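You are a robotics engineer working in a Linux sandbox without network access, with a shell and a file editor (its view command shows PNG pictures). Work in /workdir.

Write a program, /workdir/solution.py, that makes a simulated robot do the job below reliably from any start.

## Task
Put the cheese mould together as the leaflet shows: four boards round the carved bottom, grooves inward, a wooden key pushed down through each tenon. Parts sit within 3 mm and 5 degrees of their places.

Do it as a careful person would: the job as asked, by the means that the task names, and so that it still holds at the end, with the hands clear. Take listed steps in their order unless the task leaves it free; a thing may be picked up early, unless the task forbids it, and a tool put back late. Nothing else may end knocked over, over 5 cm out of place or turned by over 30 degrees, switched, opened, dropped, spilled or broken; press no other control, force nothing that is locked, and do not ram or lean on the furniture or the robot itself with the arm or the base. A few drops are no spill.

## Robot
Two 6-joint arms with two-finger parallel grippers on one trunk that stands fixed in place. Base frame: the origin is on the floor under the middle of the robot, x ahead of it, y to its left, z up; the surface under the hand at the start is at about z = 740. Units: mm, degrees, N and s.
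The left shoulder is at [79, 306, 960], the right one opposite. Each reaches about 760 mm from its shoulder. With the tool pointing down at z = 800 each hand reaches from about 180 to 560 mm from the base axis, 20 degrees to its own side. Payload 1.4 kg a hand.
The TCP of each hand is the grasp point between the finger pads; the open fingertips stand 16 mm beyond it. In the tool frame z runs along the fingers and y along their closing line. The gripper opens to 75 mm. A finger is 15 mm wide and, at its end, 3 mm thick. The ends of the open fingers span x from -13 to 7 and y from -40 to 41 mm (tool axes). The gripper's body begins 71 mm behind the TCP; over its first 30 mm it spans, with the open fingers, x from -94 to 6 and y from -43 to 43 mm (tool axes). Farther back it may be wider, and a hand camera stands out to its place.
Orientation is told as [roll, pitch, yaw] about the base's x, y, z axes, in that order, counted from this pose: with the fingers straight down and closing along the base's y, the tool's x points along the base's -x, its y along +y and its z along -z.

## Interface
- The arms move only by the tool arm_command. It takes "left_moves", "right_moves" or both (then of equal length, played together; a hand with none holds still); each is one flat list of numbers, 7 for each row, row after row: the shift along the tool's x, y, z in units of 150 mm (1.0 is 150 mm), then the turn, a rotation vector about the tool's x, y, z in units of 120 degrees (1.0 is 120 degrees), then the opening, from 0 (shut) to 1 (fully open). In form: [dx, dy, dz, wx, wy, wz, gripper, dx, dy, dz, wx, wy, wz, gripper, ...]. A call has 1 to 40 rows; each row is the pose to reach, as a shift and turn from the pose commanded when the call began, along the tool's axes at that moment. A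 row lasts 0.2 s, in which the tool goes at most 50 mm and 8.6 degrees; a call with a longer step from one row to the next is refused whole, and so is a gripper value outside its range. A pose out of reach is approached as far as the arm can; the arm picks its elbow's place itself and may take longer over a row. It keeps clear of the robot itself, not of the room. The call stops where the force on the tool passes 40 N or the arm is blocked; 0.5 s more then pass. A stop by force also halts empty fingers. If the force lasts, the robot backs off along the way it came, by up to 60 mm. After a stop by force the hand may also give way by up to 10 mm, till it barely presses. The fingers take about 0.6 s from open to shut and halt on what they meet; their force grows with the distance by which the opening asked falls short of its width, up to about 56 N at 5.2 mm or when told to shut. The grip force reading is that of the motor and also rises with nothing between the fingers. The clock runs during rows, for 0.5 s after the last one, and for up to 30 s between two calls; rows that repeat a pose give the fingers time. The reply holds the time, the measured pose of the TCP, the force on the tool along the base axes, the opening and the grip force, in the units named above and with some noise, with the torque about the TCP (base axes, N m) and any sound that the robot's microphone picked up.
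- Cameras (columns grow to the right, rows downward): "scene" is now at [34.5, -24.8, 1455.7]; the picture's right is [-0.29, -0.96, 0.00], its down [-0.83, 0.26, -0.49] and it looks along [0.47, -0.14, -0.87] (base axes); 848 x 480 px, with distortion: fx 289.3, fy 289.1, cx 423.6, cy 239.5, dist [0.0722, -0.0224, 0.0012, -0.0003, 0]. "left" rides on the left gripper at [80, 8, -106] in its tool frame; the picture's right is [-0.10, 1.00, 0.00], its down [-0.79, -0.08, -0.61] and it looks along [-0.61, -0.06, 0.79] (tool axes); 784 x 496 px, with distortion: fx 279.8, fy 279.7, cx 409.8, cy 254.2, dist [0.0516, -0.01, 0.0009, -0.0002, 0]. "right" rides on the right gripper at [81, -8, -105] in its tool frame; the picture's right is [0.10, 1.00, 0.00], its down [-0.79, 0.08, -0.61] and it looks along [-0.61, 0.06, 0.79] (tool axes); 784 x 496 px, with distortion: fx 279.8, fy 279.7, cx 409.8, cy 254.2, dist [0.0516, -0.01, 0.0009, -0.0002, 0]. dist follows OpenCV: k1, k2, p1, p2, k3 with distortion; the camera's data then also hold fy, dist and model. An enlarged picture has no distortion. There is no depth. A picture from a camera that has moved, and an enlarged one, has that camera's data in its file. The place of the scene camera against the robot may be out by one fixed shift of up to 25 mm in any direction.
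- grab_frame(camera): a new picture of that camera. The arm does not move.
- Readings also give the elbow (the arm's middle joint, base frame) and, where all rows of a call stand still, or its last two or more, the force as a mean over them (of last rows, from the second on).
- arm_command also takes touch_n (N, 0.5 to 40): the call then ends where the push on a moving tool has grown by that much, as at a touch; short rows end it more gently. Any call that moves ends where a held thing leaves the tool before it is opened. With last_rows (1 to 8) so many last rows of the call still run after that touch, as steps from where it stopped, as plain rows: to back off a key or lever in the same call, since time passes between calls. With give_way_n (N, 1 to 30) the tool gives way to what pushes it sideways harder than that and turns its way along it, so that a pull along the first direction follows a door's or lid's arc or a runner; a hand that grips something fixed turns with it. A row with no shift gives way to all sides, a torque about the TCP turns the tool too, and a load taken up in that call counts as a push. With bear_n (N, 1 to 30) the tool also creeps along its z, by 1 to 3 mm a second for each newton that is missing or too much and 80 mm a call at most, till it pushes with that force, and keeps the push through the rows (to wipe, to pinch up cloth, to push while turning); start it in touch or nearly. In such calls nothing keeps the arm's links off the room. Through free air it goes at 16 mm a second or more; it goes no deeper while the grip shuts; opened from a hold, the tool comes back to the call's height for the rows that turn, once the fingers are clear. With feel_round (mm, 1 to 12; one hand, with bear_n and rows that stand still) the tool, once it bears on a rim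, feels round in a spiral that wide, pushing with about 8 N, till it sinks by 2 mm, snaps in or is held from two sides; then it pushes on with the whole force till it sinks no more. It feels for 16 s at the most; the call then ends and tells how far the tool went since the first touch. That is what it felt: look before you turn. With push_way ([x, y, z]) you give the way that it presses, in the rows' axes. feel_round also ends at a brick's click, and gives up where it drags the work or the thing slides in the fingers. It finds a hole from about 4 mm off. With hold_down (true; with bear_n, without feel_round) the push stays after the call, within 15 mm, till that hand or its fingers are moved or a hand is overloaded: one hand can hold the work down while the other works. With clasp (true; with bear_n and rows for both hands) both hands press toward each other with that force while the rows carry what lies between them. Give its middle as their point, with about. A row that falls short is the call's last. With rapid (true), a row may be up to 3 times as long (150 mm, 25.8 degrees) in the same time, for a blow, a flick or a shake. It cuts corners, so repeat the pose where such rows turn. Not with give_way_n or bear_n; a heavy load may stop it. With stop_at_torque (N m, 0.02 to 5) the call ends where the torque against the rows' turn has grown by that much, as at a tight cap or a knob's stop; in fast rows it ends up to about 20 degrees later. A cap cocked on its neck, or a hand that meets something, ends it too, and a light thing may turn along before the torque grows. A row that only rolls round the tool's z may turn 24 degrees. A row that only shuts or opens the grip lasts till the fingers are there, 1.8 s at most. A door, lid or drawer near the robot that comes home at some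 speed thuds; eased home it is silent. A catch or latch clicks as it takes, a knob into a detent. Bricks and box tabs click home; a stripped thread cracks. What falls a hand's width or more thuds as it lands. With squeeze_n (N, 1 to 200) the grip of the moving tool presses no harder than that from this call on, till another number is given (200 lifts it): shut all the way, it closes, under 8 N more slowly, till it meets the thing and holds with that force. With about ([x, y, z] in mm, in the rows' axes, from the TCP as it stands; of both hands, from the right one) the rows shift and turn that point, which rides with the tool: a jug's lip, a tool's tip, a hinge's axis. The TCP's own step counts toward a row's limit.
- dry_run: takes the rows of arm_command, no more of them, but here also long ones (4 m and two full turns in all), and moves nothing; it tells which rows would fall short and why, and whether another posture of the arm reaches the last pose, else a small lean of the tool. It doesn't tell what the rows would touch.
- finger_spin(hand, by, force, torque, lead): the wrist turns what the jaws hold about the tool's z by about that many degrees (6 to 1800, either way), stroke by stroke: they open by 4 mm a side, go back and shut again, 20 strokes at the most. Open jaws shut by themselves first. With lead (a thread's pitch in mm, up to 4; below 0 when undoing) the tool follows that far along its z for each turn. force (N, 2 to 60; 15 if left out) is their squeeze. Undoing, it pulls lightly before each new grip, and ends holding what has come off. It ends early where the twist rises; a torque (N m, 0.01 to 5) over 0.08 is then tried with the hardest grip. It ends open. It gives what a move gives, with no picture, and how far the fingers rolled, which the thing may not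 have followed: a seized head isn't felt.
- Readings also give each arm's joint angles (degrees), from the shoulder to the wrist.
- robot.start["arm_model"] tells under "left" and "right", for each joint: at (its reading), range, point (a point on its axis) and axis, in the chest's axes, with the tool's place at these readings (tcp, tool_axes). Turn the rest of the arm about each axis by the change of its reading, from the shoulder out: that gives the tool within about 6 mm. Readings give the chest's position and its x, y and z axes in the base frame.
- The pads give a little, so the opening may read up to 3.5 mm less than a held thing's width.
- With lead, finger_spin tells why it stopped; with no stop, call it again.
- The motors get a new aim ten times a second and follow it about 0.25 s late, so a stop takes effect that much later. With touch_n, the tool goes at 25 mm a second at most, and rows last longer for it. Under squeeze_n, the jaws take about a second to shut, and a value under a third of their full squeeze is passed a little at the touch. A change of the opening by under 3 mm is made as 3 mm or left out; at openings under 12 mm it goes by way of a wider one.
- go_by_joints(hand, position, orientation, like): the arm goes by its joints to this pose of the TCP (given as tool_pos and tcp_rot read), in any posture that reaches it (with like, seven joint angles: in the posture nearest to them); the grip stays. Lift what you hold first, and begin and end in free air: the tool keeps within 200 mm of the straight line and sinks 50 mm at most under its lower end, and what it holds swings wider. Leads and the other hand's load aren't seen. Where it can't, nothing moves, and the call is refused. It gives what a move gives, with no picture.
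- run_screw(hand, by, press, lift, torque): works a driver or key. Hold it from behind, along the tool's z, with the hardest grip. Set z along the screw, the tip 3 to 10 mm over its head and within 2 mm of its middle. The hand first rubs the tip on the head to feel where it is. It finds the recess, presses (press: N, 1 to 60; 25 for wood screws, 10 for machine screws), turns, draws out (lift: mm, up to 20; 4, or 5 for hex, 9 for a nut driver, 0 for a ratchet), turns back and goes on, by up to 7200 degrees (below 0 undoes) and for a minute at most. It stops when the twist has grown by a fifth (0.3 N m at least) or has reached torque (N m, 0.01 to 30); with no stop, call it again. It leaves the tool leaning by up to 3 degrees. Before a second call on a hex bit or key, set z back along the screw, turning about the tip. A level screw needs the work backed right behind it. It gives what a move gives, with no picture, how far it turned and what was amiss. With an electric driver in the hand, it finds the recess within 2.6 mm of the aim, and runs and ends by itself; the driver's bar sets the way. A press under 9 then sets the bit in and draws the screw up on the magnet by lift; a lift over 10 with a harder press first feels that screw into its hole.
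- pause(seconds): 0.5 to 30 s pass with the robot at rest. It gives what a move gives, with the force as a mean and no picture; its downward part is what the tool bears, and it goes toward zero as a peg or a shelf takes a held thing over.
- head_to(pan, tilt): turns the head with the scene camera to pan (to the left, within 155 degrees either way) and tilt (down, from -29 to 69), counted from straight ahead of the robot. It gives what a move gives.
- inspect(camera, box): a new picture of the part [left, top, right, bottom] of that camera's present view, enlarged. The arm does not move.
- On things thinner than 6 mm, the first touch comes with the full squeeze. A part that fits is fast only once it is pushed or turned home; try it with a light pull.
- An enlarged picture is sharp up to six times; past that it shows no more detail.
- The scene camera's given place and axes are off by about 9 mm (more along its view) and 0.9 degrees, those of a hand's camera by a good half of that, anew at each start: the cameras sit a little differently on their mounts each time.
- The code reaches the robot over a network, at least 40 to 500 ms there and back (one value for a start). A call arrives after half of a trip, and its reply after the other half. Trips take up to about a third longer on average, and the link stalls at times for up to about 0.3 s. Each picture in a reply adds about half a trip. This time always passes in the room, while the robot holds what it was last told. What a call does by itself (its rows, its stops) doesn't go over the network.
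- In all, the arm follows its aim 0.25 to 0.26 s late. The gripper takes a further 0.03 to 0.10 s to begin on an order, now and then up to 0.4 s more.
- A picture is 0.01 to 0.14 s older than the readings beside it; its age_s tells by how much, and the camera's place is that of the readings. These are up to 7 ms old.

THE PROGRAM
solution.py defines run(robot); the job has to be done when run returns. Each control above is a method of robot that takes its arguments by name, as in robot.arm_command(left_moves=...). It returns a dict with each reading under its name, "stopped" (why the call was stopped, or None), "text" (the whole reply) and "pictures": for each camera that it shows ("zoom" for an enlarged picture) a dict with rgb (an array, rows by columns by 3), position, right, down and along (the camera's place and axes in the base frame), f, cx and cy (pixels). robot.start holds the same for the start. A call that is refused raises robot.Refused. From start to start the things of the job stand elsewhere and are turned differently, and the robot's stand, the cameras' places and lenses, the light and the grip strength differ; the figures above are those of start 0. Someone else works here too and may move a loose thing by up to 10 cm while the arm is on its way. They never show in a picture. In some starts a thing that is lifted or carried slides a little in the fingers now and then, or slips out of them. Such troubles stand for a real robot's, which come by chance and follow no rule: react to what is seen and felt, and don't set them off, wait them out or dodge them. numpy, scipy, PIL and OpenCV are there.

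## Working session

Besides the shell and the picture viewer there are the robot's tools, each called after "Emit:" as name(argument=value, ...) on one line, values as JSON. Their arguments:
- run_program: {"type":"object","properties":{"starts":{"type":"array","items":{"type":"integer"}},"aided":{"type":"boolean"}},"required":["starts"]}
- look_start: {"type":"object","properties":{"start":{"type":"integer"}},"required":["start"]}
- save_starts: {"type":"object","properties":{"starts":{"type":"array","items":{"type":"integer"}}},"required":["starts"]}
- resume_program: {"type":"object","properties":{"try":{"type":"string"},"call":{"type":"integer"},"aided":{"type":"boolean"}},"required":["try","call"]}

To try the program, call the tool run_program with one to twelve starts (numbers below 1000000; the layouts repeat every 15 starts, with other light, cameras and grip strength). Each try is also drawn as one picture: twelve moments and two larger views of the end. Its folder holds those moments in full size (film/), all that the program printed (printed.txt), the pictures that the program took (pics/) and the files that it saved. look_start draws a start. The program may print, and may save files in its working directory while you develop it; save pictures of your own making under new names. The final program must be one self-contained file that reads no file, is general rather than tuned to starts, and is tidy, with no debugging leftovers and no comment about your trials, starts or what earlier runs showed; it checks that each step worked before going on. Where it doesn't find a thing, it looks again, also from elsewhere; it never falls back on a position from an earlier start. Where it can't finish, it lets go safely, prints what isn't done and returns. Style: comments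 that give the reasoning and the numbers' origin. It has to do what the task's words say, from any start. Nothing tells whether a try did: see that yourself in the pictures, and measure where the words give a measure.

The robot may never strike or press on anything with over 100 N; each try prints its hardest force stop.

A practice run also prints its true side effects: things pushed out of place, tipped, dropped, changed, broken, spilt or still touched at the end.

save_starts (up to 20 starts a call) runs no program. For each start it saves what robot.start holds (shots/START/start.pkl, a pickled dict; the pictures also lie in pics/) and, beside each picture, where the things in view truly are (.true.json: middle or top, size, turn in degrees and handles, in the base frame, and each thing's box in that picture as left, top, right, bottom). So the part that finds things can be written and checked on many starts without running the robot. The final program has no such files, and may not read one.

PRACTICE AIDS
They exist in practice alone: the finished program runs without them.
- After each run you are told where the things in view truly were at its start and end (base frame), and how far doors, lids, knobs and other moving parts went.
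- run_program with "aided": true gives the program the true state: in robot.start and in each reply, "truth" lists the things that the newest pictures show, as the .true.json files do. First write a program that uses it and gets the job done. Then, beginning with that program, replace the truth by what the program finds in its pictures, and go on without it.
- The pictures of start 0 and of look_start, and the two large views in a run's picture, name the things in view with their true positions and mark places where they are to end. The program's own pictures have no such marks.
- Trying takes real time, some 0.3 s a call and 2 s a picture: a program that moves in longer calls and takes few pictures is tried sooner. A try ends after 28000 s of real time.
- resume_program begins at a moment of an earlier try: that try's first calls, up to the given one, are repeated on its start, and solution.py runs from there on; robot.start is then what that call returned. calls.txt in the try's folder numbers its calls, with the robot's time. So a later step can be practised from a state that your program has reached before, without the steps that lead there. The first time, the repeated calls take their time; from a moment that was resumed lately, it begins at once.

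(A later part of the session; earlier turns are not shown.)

```bash
cd /workdir && for f in runs/050_start167/*.txt runs/050_start167/*.json; do echo "== $f"; head -c 2500 "$f"; echo; done 2>/dev/null | head -150
```

```text
== runs/050_start167/calls.txt
1 1.2 s head_to
2 1.3 s grab_frame
3 5.9 s arm_command
4 6.8 s arm_command
5 9.2 s arm_command
6 9.2 s inspect
7 9.8 s inspect
8 11.5 s inspect
9 13.1 s inspect
10 14.8 s inspect
11 15.0 s inspect
12 16.7 s inspect
13 16.8 s inspect
14 17.2 s inspect
15 17.4 s inspect
16 17.6 s inspect
17 17.8 s inspect
18 18.7 s inspect
19 19.2 s inspect
20 20.1 s inspect
21 21.0 s inspect
22 21.2 s inspect
23 21.3 s inspect
24 21.4 s inspect
25 21.6 s inspect
26 26.2 s arm_command
27 26.3 s inspect
28 26.4 s inspect
29 30.1 s arm_command
30 30.1 s inspect
31 30.3 s inspect
32 30.4 s inspect
33 35.0 s arm_command
34 36.8 s arm_command
35 41.3 s arm_command
36 41.4 s inspect
37 41.5 s inspect
38 45.2 s arm_command
39 45.2 s inspect
40 45.4 s inspect
41 45.5 s inspect
42 50.1 s arm_command
43 51.9 s arm_command
44 56.5 s arm_command
45 56.5 s inspect
46 56.6 s inspect
47 61.8 s arm_command
48 61.9 s inspect
49 62.0 s inspect
50 63.8 s arm_command
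51 63.9 s inspect
52 65.3 s arm_command
53 66.8 s arm_command
54 66.9 s inspect
55 68.1 s arm_command
56 69.5 s arm_command
57 69.5 s inspect
58 70.3 s arm_command
59 71.7 s arm_command
60 74.7 s arm_command
61 74.7 s inspect
62 74.8 s inspect
63 76.8 s arm_command
64 76.9 s inspect
65 78.7 s arm_command
66 78.8 s inspect
67 80.6 s arm_command
68 81.8 s arm_command
69 83.1 s arm_command
70 83.2 s inspect
71 84.7 s arm_command
72 88.8 s arm_command
73 93.4 s arm_command
74 95.4 s arm_command
75 95.4 s inspect
76 95.5 s inspect
77 97.7 s arm_command
78 97.8 s inspect
79 100.0 s arm_command
80 101.7 s arm_command
81 101.8 s inspect
82 103.9 s arm_command
83 103.9 s inspect
84 105.7 s arm_command
85 106.6 s arm_command
86 106.7 s inspect
87 108.2 s arm_command
88 112.7 s arm_command
89 115.1 s arm_command
90 119.7 s arm_command
91 120.8 s arm_command
92 120.8 s inspect
93 121.0 s inspect
94 123.2 s arm_command
95 123.2 s inspect
96 124.7 s arm_command
97 127.2 s arm_command
98 128.6 s arm_command
99 129.8 s arm_command
100 131.1 s arm_command
101 131.1 s inspect
102 135.9 s arm_command
103 137.2 s arm_command
104 141.8 s arm_command
105 143.2 s arm_command
106 143.2 s inspect
107 143.3 s inspect
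108 145.4 s arm_command
109 145.5 s inspect
110 146.9 s arm_command
111 148.9 s arm_command
112 150.5 s arm_command
113 150.5 s inspect
114 152.5 s arm_command
115 153.7 s arm_command
116 155.1 s arm_command
117 155.1 s inspect
118 156.0 s arm_command
119 157.3 s arm_command
120 162.0 s arm_command
121 166.0 s arm_command
122 166.0 s inspect
12
== runs/050_start167/printed.txt
The mould is together.

== runs/050_start167/*.json
```

View /workdir/runs/050_start167/film.png

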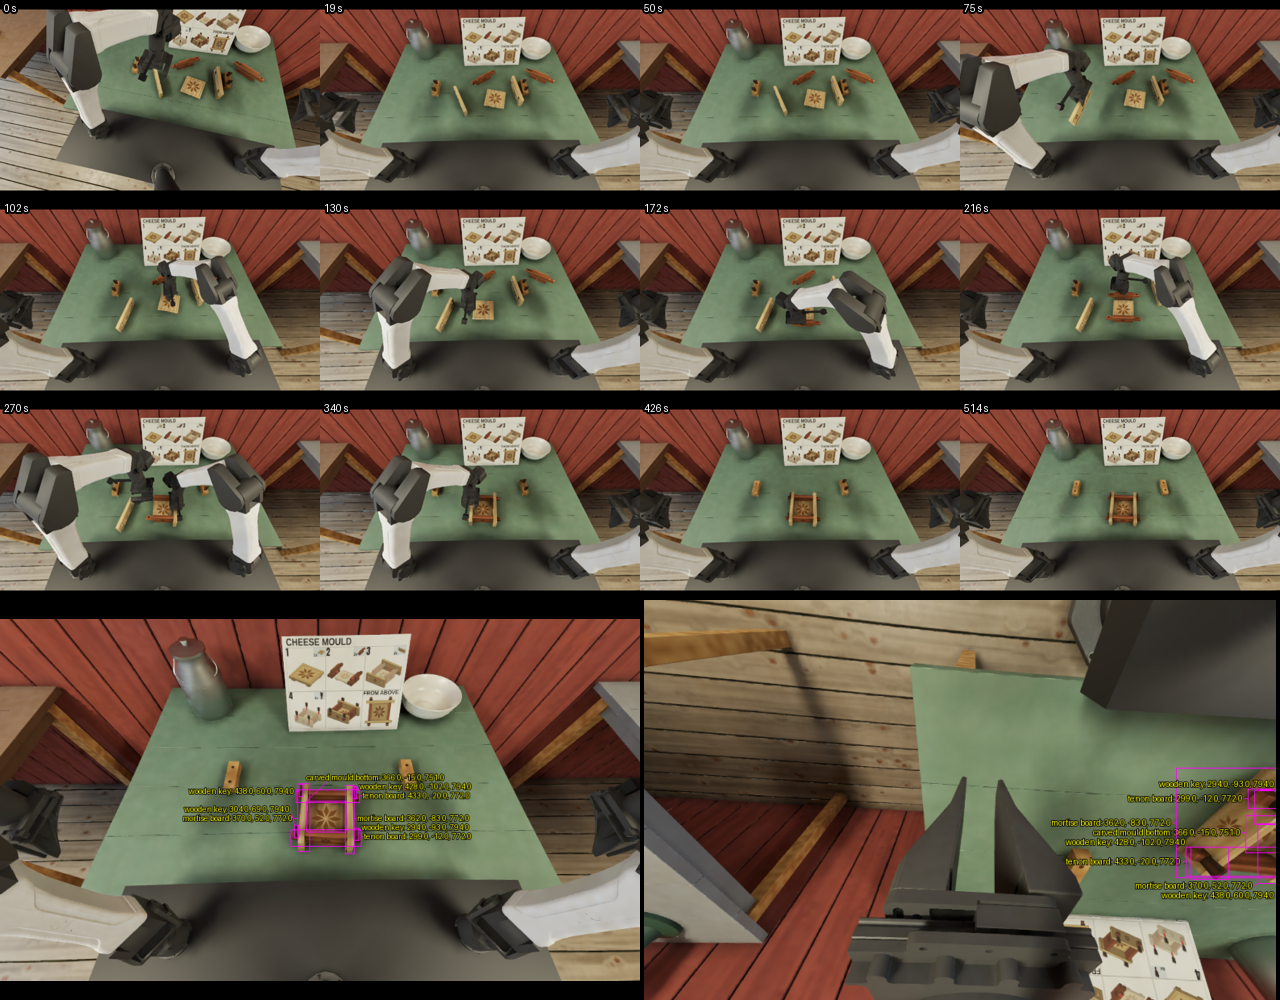

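```bash
cd /workdir && for s in 156 157 158 159 160 161 162 163 164 165 166 167; do echo "== $s: $(md5sum < runs/050_start$s/solution.py | cut -c1-8) $(tail -1 runs/050_start$s/calls.txt)"; cat runs/050_start$s/printed.txt; done; ls runs/050_start167/film; ls runs/050_start167/pics | tail -5; cat tools/ev.sh; ls
```

```text
== 156: 65d49db9 656 921.0 s inspect
Looking again: the left arm stopped: stopped in row 4 (left hand): the held thing left the tool; the commanded pose is now the measured one.
The mould is together.
== 157: 65d49db9 551 661.1 s inspect
Looking again: the left arm stopped: stopped in row 4 (left hand): the held thing left the tool; the commanded pose is now the measured one.
Looking again: a bottom is not where it was.
The mould is together.
== 158: 65d49db9 650 774.2 s inspect
Looking again: the left arm stopped: stopped in row 4 (left hand): the held thing left the tool; the commanded pose is now the measured one.
Looking again: a tenon is not where it was.
The mould is together.
== 159: 65d49db9 521 626.4 s inspect
The mould is together.
== 160: 65d49db9 516 594.9 s inspect
The mould is together.
== 161: 65d49db9 513 763.7 s inspect
The mould is together.
== 162: 65d49db9 510 677.8 s inspect
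The mould is together.
== 163: 65d49db9 486 740.3 s inspect
The mould is together.
== 164: 65d49db9 588 702.0 s inspect
The mould is together.
== 165: 65d49db9 472 559.2 s inspect
The mould is together.
== 166: 65d49db9 577 740.7 s inspect
The mould is together.
== 167: 65d49db9 471 513.5 s inspect
The mould is together.
00_0s.png
01_19s.png
02_50s.png
03_75s.png
04_102s.png
05_130s.png
06_172s.png
07_216s.png
08_270s.png
09_340s.png
10_426s.png
11_514s.png
512_zoom.png
513_zoom.json
513_zoom.png
514_zoom.json
514_zoom.png
#!/bin/sh
# ev.sh RUN FROMPATTERN N : events
grep -n "^[A-Z]" /workdir/logs/$1.txt | grep -v "SECURE\|FIND_GROOVE\|TUMBLED\|SURVEY\|UNLOAD\|STAND_UP" | sed 's/the commanded pose.*one//; s/\.[0-9]\([] ]\)/\1/g' | cut -c1-120 | sed -n "/$2/,\$p" | head -${3:-40}
backup
dev
logs
pics
runs
shots
solution.py
src
start0
tools
```

Emit:
run_program(starts=[168,169,170,171,172,173,174,175,176,177,178,179], aided=false)

```text
start 168: the program ran to its end; ended at 639 s after 552 calls; force stops 0; side effects: none; picture: runs/051_start168/film.png
truly, at the start (base frame, mm): carved mould bottom middle [478.0, -124.0, 751.0], turned 144.0 degrees; tenon board middle [607.0, -182.0, 772.0], turned -100.0 degrees; mortise board middle [520.0, 27.0, 772.0], turned 179.0 degrees; tenon board middle [406.0, -319.0, 772.0], turned -155.0 degrees; mortise board middle [535.0, -441.0, 772.0], turned -171.0 degrees; wooden key middle [502.0, 95.0, 773.0], turned -90.0 degrees; wooden key middle [562.0, 95.0, 773.0], turned -90.0 degrees; wooden key middle [502.0, -495.0, 773.0], turned -90.0 degrees; wooden key middle [562.0, -495.0, 773.0], turned -90.0 degrees
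truly, at the end (base frame, mm): carved mould bottom middle [350.0, -20.0, 751.0], turned 176.0 degrees; tenon board middle [417.0, -23.0, 772.0], turned 86.0 degrees; mortise board middle [355.0, 48.0, 772.0], turned 176.0 degrees; tenon board middle [283.0, -14.0, 772.0], turned -94.0 degrees; mortise board middle [345.0, -86.0, 772.0], turned -4.0 degrees; wooden key middle [423.0, 57.0, 794.0], turned 177.0 degrees; wooden key middle [289.0, 67.0, 794.0], turned 175.0 degrees; wooden key middle [411.0, -104.0, 794.0], turned 176.0 degrees; wooden key middle [276.0, -95.0, 794.0], turned 175.0 degrees
The mould is together.

start 169: the program ran to its end; ended at 667 s after 556 calls; force stops 0; side effects: none; picture: runs/051_start169/film.png
truly, at the start (base frame, mm): carved mould bottom middle [479.0, -79.0, 751.0], turned -67.0 degrees; tenon board middle [518.0, 94.0, 772.0], turned 28.0 degrees; mortise board middle [581.0, 298.0, 772.0], turned 143.0 degrees; tenon board middle [560.0, -222.0, 772.0], turned -163.0 degrees; mortise board middle [464.0, -342.0, 772.0], turned -4.0 degrees; wooden key middle [502.0, 195.0, 773.0], turned -90.0 degrees; wooden key middle [562.0, 195.0, 773.0], turned -90.0 degrees; wooden key middle [502.0, -395.0, 773.0], turned -90.0 degrees; wooden key middle [562.0, -395.0, 773.0], turned -90.0 degrees
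truly, at the end (base frame, mm): carved mould bottom middle [372.0, -6.0, 751.0], turned -88.0 degrees; tenon board middle [439.0, -5.0, 772.0], turned 93.0 degrees; mortise board middle [369.0, 60.0, 772.0], turned -178.0 degrees; tenon board middle [305.0, -10.0, 772.0], turned -88.0 degrees; mortise board middle [374.0, -75.0, 772.0], turned 2.0 degrees; wooden key middle [435.0, 76.0, 794.0], turned -178.0 degrees; wooden key middle [302.0, 71.0, 794.0], turned -179.0 degrees; wooden key middle [307.0, -91.0, 794.0], turned 2.0 degrees; wooden key middle [443.0, -86.0, 794.0], turned 2.0 degrees
Looking again: a tenon board would not go over the bottom's edge.
The mould is together.

start 170: the program ran to its end; ended at 731 s after 525 calls; force stops 0; side effects: none; picture: runs/051_start170/film.png
truly, at the start (base frame, mm): carved mould bottom middle [468.0, -47.0, 751.0], turned 16.0 degrees; tenon board middle [594.0, 119.0, 772.0], turned -19.0 degrees; mortise board middle [374.0, 128.0, 772.0], turned -175.0 degrees; tenon board middle [335.0, 64.0, 772.0], turned -175.0 degrees; mortise board middle [668.0, -200.0, 772.0], turned 94.0 degrees; wooden key middle [452.0, 245.0, 773.0], turned -90.0 degrees; wooden key middle [512.0, 245.0, 773.0], turned -90.0 degrees; wooden key middle [452.0, -345.0, 773.0], turned -90.0 degrees; wooden key middle [512.0, -345.0, 773.0], turned -90.0 degrees
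truly, at the end (base frame, mm): carved mould bottom middle [369.0, 4.0, 751.0], turned 4.0 degrees; tenon board middle [436.0, 11.0, 772.0], turned 95.0 degrees; mortise board middle [363.0, 72.0, 772.0], turned -176.0 degrees; tenon board middle [302.0, 0.0, 772.0], turned -86.0 degrees; mortise board middle [374.0, -62.0, 772.0], turned 5.0 degrees; wooden key middle [429.0, 92.0, 794.0], turned -175.0 degrees; wooden key middle [295.0, 80.0, 794.0], turned -175.0 degrees; wooden key middle [443.0, -70.0, 794.0], turned -176.0 degrees; wooden key middle [308.0, -82.0, 794.0], turned -176.0 degrees
The mould is together.

start 171: the program ran to its end; ended at 728 s after 590 calls; force stops 0; side effects: none; picture: runs/051_start171/film.png
truly, at the start (base frame, mm): carved mould bottom middle [540.0, -116.0, 751.0], turned -121.0 degrees; tenon board middle [537.0, 327.0, 772.0], turned -26.0 degrees; mortise board middle [534.0, 148.0, 772.0], turned -175.0 degrees; tenon board middle [622.0, -329.0, 772.0], turned -85.0 degrees; mortise board middle [411.0, 68.0, 772.0], turned -9.0 degrees; wooden key middle [452.0, 245.0, 773.0], turned -90.0 degrees; wooden key middle [512.0, 245.0, 773.0], turned -90.0 degrees; wooden key middle [452.0, -345.0, 773.0], turned -90.0 degrees; wooden key middle [512.0, -345.0, 773.0], turned -90.0 degrees
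truly, at the end (base frame, mm): carved mould bottom middle [357.0, 6.0, 751.0], turned -94.0 degrees; tenon board middle [424.0, 0.0, 772.0], turned 87.0 degrees; mortise board middle [360.0, 74.0, 772.0], turned 175.0 degrees; tenon board middle [290.0, 11.0, 772.0], turned -93.0 degrees; mortise board middle [353.0, -62.0, 772.0], turned -5.0 degrees; wooden key middle [428.0, 81.0, 794.0], turned 176.0 degrees; wooden key middle [294.0, 92.0, 794.0], turned 176.0 degrees; wooden key middle [419.0, -80.0, 794.0], turned 176.0 degrees; wooden key middle [284.0, -70.0, 794.0], turned 177.0 degrees
Looking again: the left arm stopped: stopped in row 4 (left hand): the held thing left the tool; the commanded pose is now the measured one.
The mould is together.

start 172: the program ran to its end; ended at 564 s after 501 calls; force stops 0; side effects: none; picture: runs/051_start172/film.png
truly, at the start (base frame, mm): carved mould bottom middle [355.0, -2.0, 751.0], turned -45.0 degrees; tenon board middle [565.0, 137.0, 772.0], turned 110.0 degrees; mortise board middle [323.0, 199.0, 772.0], turned 49.0 degrees; tenon board middle [519.0, -90.0, 772.0], turned -123.0 degrees; mortise board middle [644.0, -300.0, 772.0], turned -70.0 degrees; wooden key middle [452.0, 295.0, 773.0], turned -90.0 degrees; wooden key middle [512.0, 295.0, 773.0], turned -90.0 degrees; wooden key middle [452.0, -295.0, 773.0], turned -90.0 degrees; wooden key middle [512.0, -295.0, 773.0], turned -90.0 degrees
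truly, at the end (base frame, mm): carved mould bottom middle [356.0, 22.0, 751.0], turned -4.0 degrees; tenon board middle [423.0, 16.0, 772.0], turned 87.0 degrees; mortise board middle [360.0, 89.0, 772.0], turned 175.0 degrees; tenon board middle [289.0, 28.0, 772.0], turned -93.0 degrees; mortise board middle [353.0, -47.0, 772.0], turned -5.0 degrees; wooden key middle [427.0, 97.0, 794.0], turned 178.0 degrees; wooden key middle [293.0, 109.0, 794.0], turned 177.0 degrees; wooden key middle [418.0, -65.0, 794.0], turned 175.0 degrees; wooden key middle [285.0, -53.0, 794.0], turned 175.0 degrees
The mould is together.

start 173: the program ran to its end; ended at 725 s after 502 calls; force stops 0; side effects: none; picture: runs/051_start173/film.png
truly, at the start (base frame, mm): carved mould bottom middle [552.0, 62.0, 751.0], turned 173.0 degrees; tenon board middle [630.0, 267.0, 772.0], turned -98.0 degrees; mortise board middle [458.0, 194.0, 772.0], turned -18.0 degrees; tenon board middle [570.0, -79.0, 772.0], turned 14.0 degrees; mortise board middle [467.0, -298.0, 772.0], turned 90.0 degrees; wooden key middle [502.0, 345.0, 773.0], turned -90.0 degrees; wooden key middle [562.0, 345.0, 773.0], turned -90.0 degrees; wooden key middle [502.0, -245.0, 773.0], turned -90.0 degrees; wooden key middle [562.0, -245.0, 773.0], turned -90.0 degrees
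truly, at the end (base frame, mm): carved mould bottom middle [368.0, -5.0, 751.0], turned 178.0 degrees; tenon board middle [301.0, -4.0, 772.0], turned -92.0 degrees; mortise board middle [371.0, 61.0, 772.0], turned 178.0 degrees; tenon board middle [436.0, -9.0, 772.0], turned 88.0 degrees; mortise board middle [366.0, -74.0, 772.0], turned -2.0 degrees; wooden key middle [439.0, 73.0, 794.0], turned 178.0 degrees; wooden key middle [305.0, 77.0, 794.0], turned -2.0 degrees; wooden key middle [298.0, -85.0, 794.0], turned -3.0 degrees; wooden key middle [432.0, -90.0, 794.0], turned -3.0 degrees
The mould is together.

start 174: the program ran to its end; ended at 667 s after 531 calls; force stops 0; side effects: none; picture: runs/051_start174/film.png
truly, at the start (base frame, mm): carved mould bottom middle [482.0, -24.0, 751.0], turned -68.0 degrees; tenon board middle [343.0, 264.0, 772.0], turned 73.0 degrees; mortise board middle [507.0, 148.0, 772.0], turned -8.0 degrees; tenon board middle [501.0, -315.0, 772.0], turned 162.0 degrees; mortise board middle [651.0, -72.0, 772.0], turned 90.0 degrees; wooden key middle [502.0, 345.0, 773.0], turned -90.0 degrees; wooden key middle [562.0, 345.0, 773.0], turned -90.0 degrees; wooden key middle [502.0, -245.0, 773.0], turned -90.0 degrees; wooden key middle [562.0, -245.0, 773.0], turned -90.0 degrees
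truly, at the end (base frame, mm): carved mould bottom middle [375.0, -20.0, 751.0], turned -89.0 degrees; tenon board middle [442.0, -18.0, 772.0], turned 90.0 degrees; mortise board middle [374.0, 48.0, 772.0], turned -179.0 degrees; tenon board middle [307.0, -21.0, 772.0], turned -90.0 degrees; mortise board middle [375.0, -87.0, 772.0], turned 1.0 degrees; wooden key middle [441.0, 63.0, 794.0], turned -180.0 degrees; wooden key middle [307.0, 60.0, 794.0], turned -178.0 degrees; wooden key middle [442.0, -100.0, 794.0], turned -180.0 degrees; wooden key middle [307.0, -103.0, 794.0], turned -180.0 degrees
The mould is together.

start 175: the program ran to its end; ended at 887 s after 618 calls; force stops 0; side effects: none; picture: runs/051_start175/film.png
truly, at the start (base frame, mm): carved mould bottom middle [396.0, 53.0, 751.0], turned 32.0 degrees; tenon board middle [596.0, 188.0, 772.0], turned -170.0 degrees; mortise board middle [353.0, 318.0, 772.0], turned 76.0 degrees; tenon board middle [607.0, 47.0, 772.0], turned -5.0 degrees; mortise board middle [488.0, -211.0, 772.0], turned -165.0 degrees; wooden key middle [502.0, 295.0, 773.0], turned -90.0 degrees; wooden key middle [562.0, 295.0, 773.0], turned -90.0 degrees; wooden key middle [502.0, -295.0, 773.0], turned -90.0 degrees; wooden key middle [562.0, -295.0, 773.0], turned -90.0 degrees
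truly, at the end (base frame, mm): carved mould bottom middle [359.0, 5.0, 751.0], turned 2.0 degrees; tenon board middle [292.0, 2.0, 772.0], turned -88.0 degrees; mortise board middle [356.0, 74.0, 772.0], turned -177.0 degrees; tenon board middle [426.0, 8.0, 772.0], turned 92.0 degrees; mortise board middle [361.0, -62.0, 772.0], turned 2.0 degrees; wooden key middle [423.0, 89.0, 794.0], turned -177.0 degrees; wooden key middle [288.0, 84.0, 794.0], turned -178.0 degrees; wooden key middle [429.0, -74.0, 794.0], turned -178.0 degrees; wooden key middle [295.0, -79.0, 794.0], turned -177.0 degrees
Looking again: the left arm stopped: stopped in row 4 (left hand): the held thing left the tool; the commanded pose is now the measured one.
The mould is together.

start 176: the program ran to its end; ended at 649 s after 541 calls; force stops 0; side effects: none; picture: runs/051_start176/film.png
truly, at the start (base frame, mm): carved mould bottom middle [362.0, 152.0, 751.0], turned -48.0 degrees; tenon board middle [574.0, 236.0, 772.0], turned 127.0 degrees; mortise board middle [540.0, 512.0, 772.0], turned -3.0 degrees; tenon board middle [405.0, 7.0, 772.0], turned 160.0 degrees; mortise board middle [585.0, -122.0, 772.0], turned 70.0 degrees; wooden key middle [452.0, 445.0, 773.0], turned -90.0 degrees; wooden key middle [512.0, 445.0, 773.0], turned -90.0 degrees; wooden key middle [452.0, -145.0, 773.0], turned -90.0 degrees; wooden key middle [512.0, -145.0, 773.0], turned -90.0 degrees
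truly, at the end (base frame, mm): carved mould bottom middle [356.0, 48.0, 751.0], turned -90.0 degrees; tenon board middle [423.0, 48.0, 772.0], turned 91.0 degrees; mortise board middle [355.0, 115.0, 772.0], turned -179.0 degrees; tenon board middle [288.0, 47.0, 772.0], turned -89.0 degrees; mortise board middle [356.0, -20.0, 772.0], turned 1.0 degrees; wooden key middle [422.0, 129.0, 794.0], turned -179.0 degrees; wooden key middle [288.0, 128.0, 794.0], turned -178.0 degrees; wooden key middle [424.0, -33.0, 794.0], turned -179.0 degrees; wooden key middle [289.0, -34.0, 794.0], turned -180.0 degrees
The mould is together.

start 177: the program ran to its end; ended at 665 s after 495 calls; force stops 0; side effects: none; picture: runs/051_start177/film.png
truly, at the start (base frame, mm): carved mould bottom middle [645.0, -39.0, 751.0], turned 97.0 degrees; tenon board middle [515.0, 264.0, 772.0], turned 6.0 degrees; mortise board middle [320.0, 291.0, 772.0], turned 76.0 degrees; tenon board middle [558.0, -314.0, 772.0], turned -11.0 degrees; mortise board middle [323.0, 59.0, 772.0], turned -166.0 degrees; wooden key middle [502.0, 395.0, 773.0], turned -90.0 degrees; wooden key middle [562.0, 395.0, 773.0], turned -90.0 degrees; wooden key middle [502.0, -195.0, 773.0], turned -90.0 degrees; wooden key middle [562.0, -195.0, 773.0], turned -90.0 degrees
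truly, at the end (base frame, mm): carved mould bottom middle [358.0, -9.0, 751.0], turned 90.0 degrees; tenon board middle [290.0, -9.0, 772.0], turned -90.0 degrees; mortise board middle [358.0, 59.0, 772.0], turned 180.0 degrees; tenon board middle [424.0, -9.0, 772.0], turned 90.0 degrees; mortise board middle [356.0, -76.0, 772.0], turned 0.0 degrees; wooden key middle [424.0, 72.0, 794.0], turned 179.0 degrees; wooden key middle [291.0, 72.0, 794.0], turned 2.0 degrees; wooden key middle [424.0, -91.0, 794.0], turned 179.0 degrees; wooden key middle [289.0, -91.0, 794.0], turned -1.0 degrees
The mould is together.

start 178: the program ran to its end; ended at 581 s after 483 calls; force stops 0; side effects: none; picture: runs/051_start178/film.png
truly, at the start (base frame, mm): carved mould bottom middle [521.0, 104.0, 751.0], turned -52.0 degrees; tenon board middle [496.0, 368.0, 772.0], turned 7.0 degrees; mortise board middle [380.0, 566.0, 772.0], turned -144.0 degrees; tenon board middle [305.0, 56.0, 772.0], turned 177.0 degrees; mortise board middle [595.0, -102.0, 772.0], turned 117.0 degrees; wooden key middle [452.0, 445.0, 773.0], turned -90.0 degrees; wooden key middle [512.0, 445.0, 773.0], turned -90.0 degrees; wooden key middle [452.0, -145.0, 773.0], turned -90.0 degrees; wooden key middle [512.0, -145.0, 773.0], turned -90.0 degrees
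truly, at the end (base frame, mm): carved mould bottom middle [347.0, 43.0, 751.0], turned -88.0 degrees; tenon board middle [280.0, 42.0, 772.0], turned -88.0 degrees; mortise board middle [345.0, 111.0, 772.0], turned -178.0 degrees; tenon board middle [415.0, 46.0, 772.0], turned 92.0 degrees; mortise board middle [349.0, -24.0, 772.0], turned 2.0 degrees; wooden key middle [412.0, 127.0, 794.0], turned -178.0 degrees; wooden key middle [278.0, 123.0, 794.0], turned -179.0 degrees; wooden key middle [417.0, -36.0, 794.0], turned -178.0 degrees; wooden key middle [282.0, -39.0, 794.0], turned -178.0 degrees
The mould is together.

start 179: the program ran to its end; ended at 694 s after 556 calls; force stops 0; side effects: none; picture: runs/051_start179/film.png
truly, at the start (base frame, mm): carved mould bottom middle [604.0, 188.0, 751.0], turned 21.0 degrees; tenon board middle [312.0, 114.0, 772.0], turned -13.0 degrees; mortise board middle [383.0, 484.0, 772.0], turned 11.0 degrees; tenon board middle [434.0, -35.0, 772.0], turned 160.0 degrees; mortise board middle [559.0, -123.0, 772.0], turned 4.0 degrees; wooden key middle [452.0, 395.0, 773.0], turned -90.0 degrees; wooden key middle [512.0, 395.0, 773.0], turned -90.0 degrees; wooden key middle [452.0, -195.0, 773.0], turned -90.0 degrees; wooden key middle [512.0, -195.0, 773.0], turned -90.0 degrees
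truly, at the end (base frame, mm): carved mould bottom middle [344.0, -5.0, 751.0], turned 3.0 degrees; tenon board middle [277.0, -9.0, 772.0], turned -87.0 degrees; mortise board middle [339.0, 62.0, 772.0], turned -177.0 degrees; tenon board middle [411.0, -1.0, 772.0], turned 94.0 degrees; mortise board middle [348.0, -73.0, 772.0], turned 3.0 degrees; wooden key middle [406.0, 80.0, 794.0], turned -176.0 degrees; wooden key middle [272.0, 72.0, 794.0], turned -177.0 degrees; wooden key middle [416.0, -82.0, 794.0], turned -178.0 degrees; wooden key middle [281.0, -90.0, 794.0], turned -176.0 degrees
The mould is together.
```

```bash
cd /workdir && mkdir -p dev && cat > dev/measure051.py <<'EOF'
import numpy as np
# true end poses (x, y, z, turn) of batch 051: bottom, tenon, mortise, tenon, mortise, 4 keys
E = {
168:[(350,-20,751,176),(417,-23,772,86),(355,48,772,176),(283,-14,772,-94),(345,-86,772,-4),(423,57,794,177),(289,67,794,175),(411,-104,794,176),(276,-95,794,175)],
169:[(372,-6,751,-88),(439,-5,772,93),(369,60,772,-178),(305,-10,772,-88),(374,-75,772,2),(435,76,794,-178),(302,71,794,-179),(307,-91,794,2),(443,-86,794,2)],
170:[(369,4,751,4),(436,11,772,95),(363,72,772,-176),(302,0,772,-86),(374,-62,772,5),(429,92,794,-175),(295,80,794,-175),(443,-70,794,-176),(308,-82,794,-176)],
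171:[(357,6,751,-94),(424,0,772,87),(360,74,772,175),(290,11,772,-93),(353,-62,772,-5),(428,81,794,176),(294,92,794,176),(419,-80,794,176),(284,-70,794,177)],
172:[(356,22,751,-4),(423,16,772,87),(360,89,772,175),(289,28,772,-93),(353,-47,772,-5),(427,97,794,178),(293,109,794,177),(418,-65,794,175),(285,-53,794,175)],
173:[(368,-5,751,178),(301,-4,772,-92),(371,61,772,178),(436,-9,772,88),(366,-74,772,-2),(439,73,794,178),(305,77,794,-2),(298,-85,794,-3),(432,-90,794,-3)],
174:[(375,-20,751,-89),(442,-18,772,90),(374,48,772,-179),(307,-21,772,-90),(375,-87,772,1),(441,63,794,-180),(307,60,794,-178),(442,-100,794,-180),(307,-103,794,-180)],
175:[(359,5,751,2),(292,2,772,-88),(356,74,772,-177),(426,8,772,92),(361,-62,772,2),(423,89,794,-177),(288,84,794,-178),(429,-74,794,-178),(295,-79,794,-177)],
176:[(356,48,751,-90),(423,48,772,91),(355,115,772,-179),(288,47,772,-89),(356,-20,772,1),(422,129,794,-179),(288,128,794,-178),(424,-33,794,-179),(289,-34,794,-180)],
177:[(358,-9,751,90),(290,-9,772,-90),(358,59,772,180),(424,-9,772,90),(356,-76,772,0),(424,72,794,179),(291,72,794,2),(424,-91,794,179),(289,-91,794,-1)],
178:[(347,43,751,-88),(280,42,772,-88),(345,111,772,-178),(415,46,772,92),(349,-24,772,2),(412,127,794,-178),(278,123,794,-179),(417,-36,794,-178),(282,-39,794,-178)],
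179:[(344,-5,751,3),(277,-9,772,-87),(339,62,772,-177),(411,-1,772,94),(348,-73,772,3),(406,80,794,-176),(272,72,794,-177),(416,-82,794,-178),(281,-90,794,-176)],
}
wrap = lambda a, p: (a + p / 2) % p - p / 2
for s, P in E.items():
    P = np.array(P, float)
    th = wrap(P[0, 3], 90); c, n = np.cos(np.radians(th)), np.sin(np.radians(th))
    L = (P[:, :2] - P[0, :2]) @ np.array([[c, -n], [n, c]])
    errs, angs, sides = [], [], []
    for i in range(1, 9):
        x, y = L[i]
        if i in (1, 3): nom = (np.sign(x) * 67, 0)
        elif i in (2, 4): nom = (0, np.sign(y) * 67)
        else: nom = (np.sign(x) * 67, np.sign(y) * 81)
        errs.append(np.hypot(x - nom[0], y - nom[1]))
        if i < 5:   # a board's turn against the direction from the bottom's middle to it: the same for all if the same face looks inward
            out = th + np.degrees(np.arctan2(nom[1], nom[0]))
            angs.append(abs(wrap(P[i, 3] - out - 90, 360)))
        else:
            angs.append(abs(wrap(P[i, 3] - th, 180)))
    print(s, 'boards %.1f mm %.0f deg | keys %.1f mm %.0f deg | z' % (max(errs[:4]), max(angs[:4]), max(errs[4:]), max(angs[4:])), set(P[1:5, 2]), set(P[5:, 2]))
EOF
python3 dev/measure051.py; grep -n "^[A-Z_]* *=.*#" solution.py | head -40; md5sum solution.py
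```

```text
168 boards 1.7 mm 0 deg | keys 1.9 mm 1 deg | z {np.float64(772.0)} {np.float64(794.0)}
169 boards 2.1 mm 1 deg | keys 1.9 mm 1 deg | z {np.float64(772.0)} {np.float64(794.0)}
170 boards 2.3 mm 1 deg | keys 2.8 mm 1 deg | z {np.float64(772.0)} {np.float64(794.0)}
171 boards 2.0 mm 1 deg | keys 1.9 mm 1 deg | z {np.float64(772.0)} {np.float64(794.0)}
172 boards 2.7 mm 1 deg | keys 2.4 mm 2 deg | z {np.float64(772.0)} {np.float64(794.0)}
173 boards 2.1 mm 0 deg | keys 1.7 mm 1 deg | z {np.float64(772.0)} {np.float64(794.0)}
174 boards 1.2 mm 1 deg | keys 2.6 mm 1 deg | z {np.float64(772.0)} {np.float64(794.0)}
175 boards 2.1 mm 1 deg | keys 1.3 mm 1 deg | z {np.float64(772.0)} {np.float64(794.0)}
176 boards 1.4 mm 1 deg | keys 1.4 mm 2 deg | z {np.float64(772.0)} {np.float64(794.0)}
177 boards 2.0 mm 0 deg | keys 2.2 mm 2 deg | z {np.float64(772.0)} {np.float64(794.0)}
178 boards 1.3 mm 0 deg | keys 1.6 mm 1 deg | z {np.float64(772.0)} {np.float64(794.0)}
179 boards 1.5 mm 1 deg | keys 0.9 mm 1 deg | z {np.float64(772.0)} {np.float64(794.0)}
102:DOWN = turn("y", 180)  # the tool's axes with the fingers straight down, closing along y
163:SHOULDER = 58.0                      # half the length of a tenon board without its tenons
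164:SEAT = SHOULDER + BOARD_FACE         # from the mould's middle to any board's middle
533:BACK = 720.0        # behind this x stand the leaflet, the can and the bowl
535:EDGE_ERROR = 0.2    # how far a whole edge of a shape may be from the real one
1035:TABLE_END = 600.0  # from the middle line; 35 mm farther the floor begins, whose planks look like the parts
1040:EDGE_KEY = shift(0, KEY_TOP / 2, 6) @ turn("x", 84.5) @ turn("z", 90)  # on the sloping side of its head
1237:HOVER = 905.0       # the tool's height on its way: a carried board then clears the seated keys by 30 mm
1238:LEEWAY = 4.0        # degrees kept from the joints' limits, for the arm's errors and for corrections
1239:SITE_X = 350.0      # nearer, a hand's camera would meet the trunk; farther, the far seat is out of reach
1240:BOARD_GRIP = 46.0   # height of the grasp on a board; the fingertips stay 10 mm above the bottom's face
1241:FINGERTIP = np.array([7.5, 0, 14.6])  # in the tool's frame
1242:KEY_GRIP = 60.0     # on a key; the fingertips stay 5 mm above the boards when it is seated
1840:PRESS = 12.0  # the arm gives by about 2.5 mm a newton, so this presses with about 5 N
1904:TENON_DEPTH = BOARD_END - SHOULDER  # how deep a tenon is in its mortise when the shoulder is met
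2101:ROUNDS = 25  # of looking and working: three for each of the eight parts that may fall, and a last look
65d49db983e8ccc970469044daa26a28  solution.py
```

View /workdir/runs/051_start175/film.png

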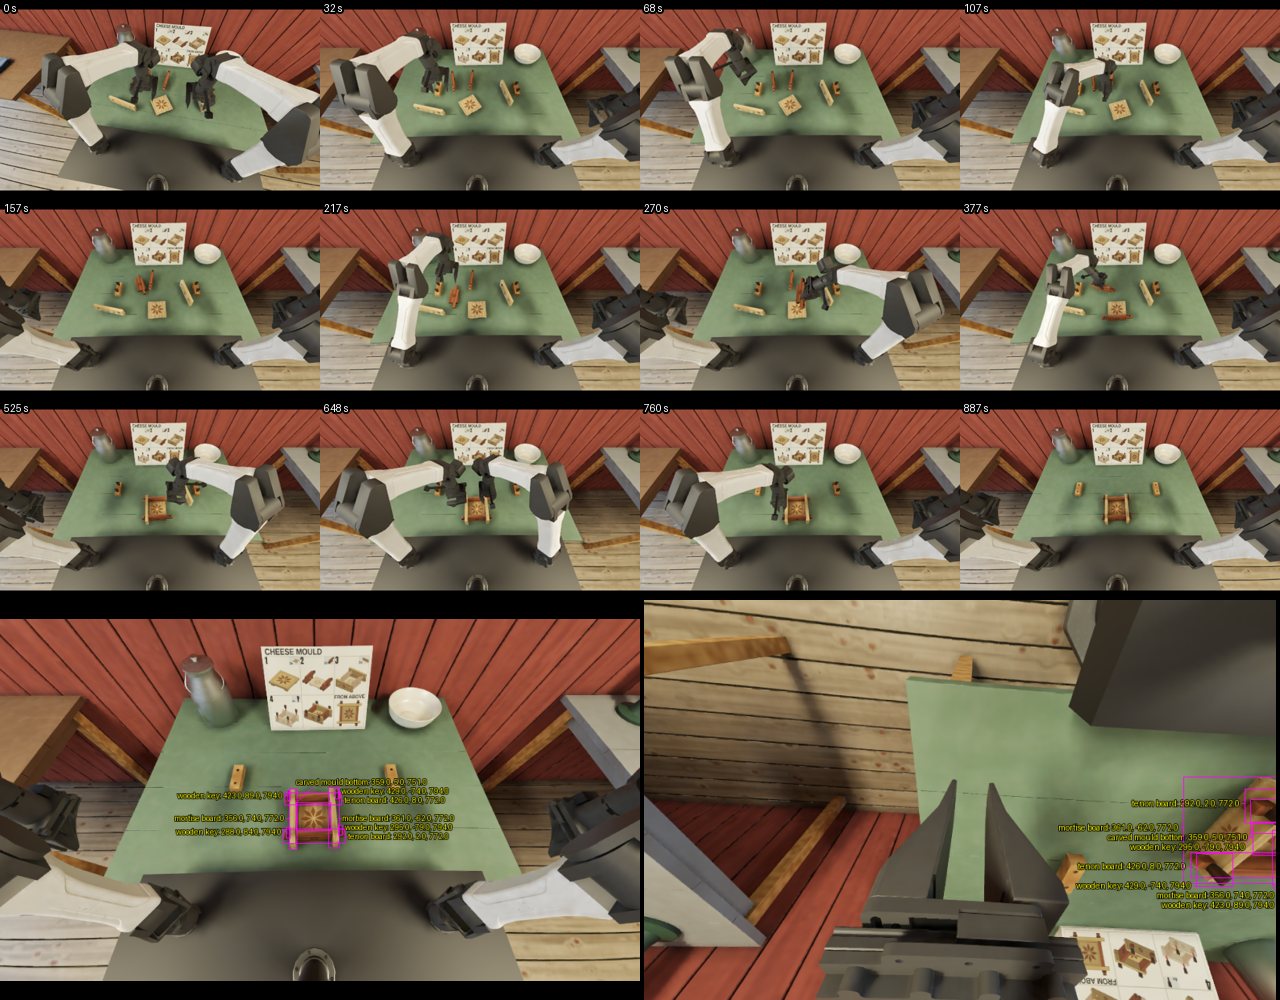

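View /workdir/runs/051_start171/film.png

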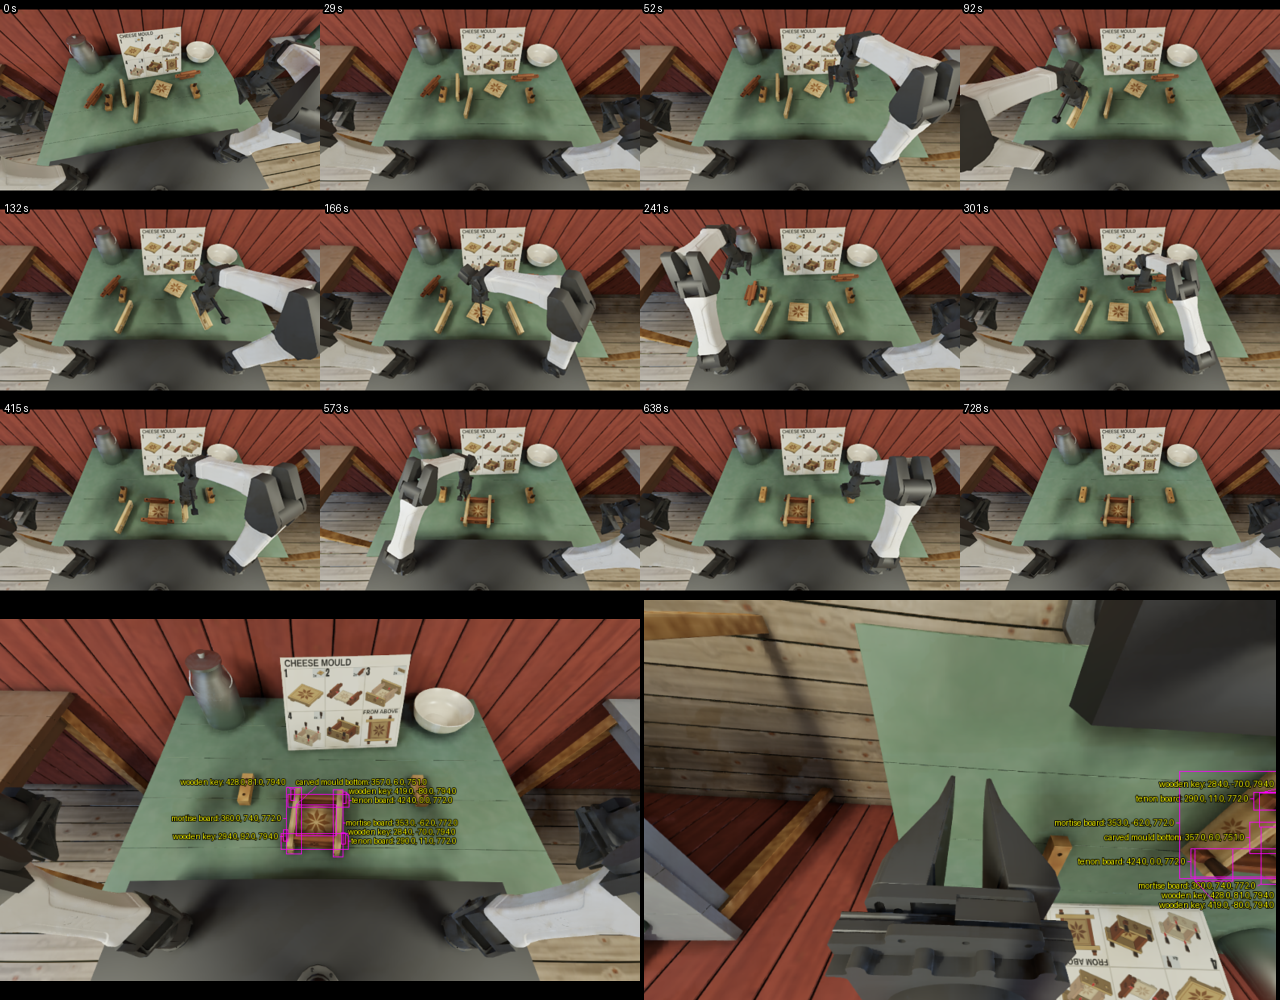

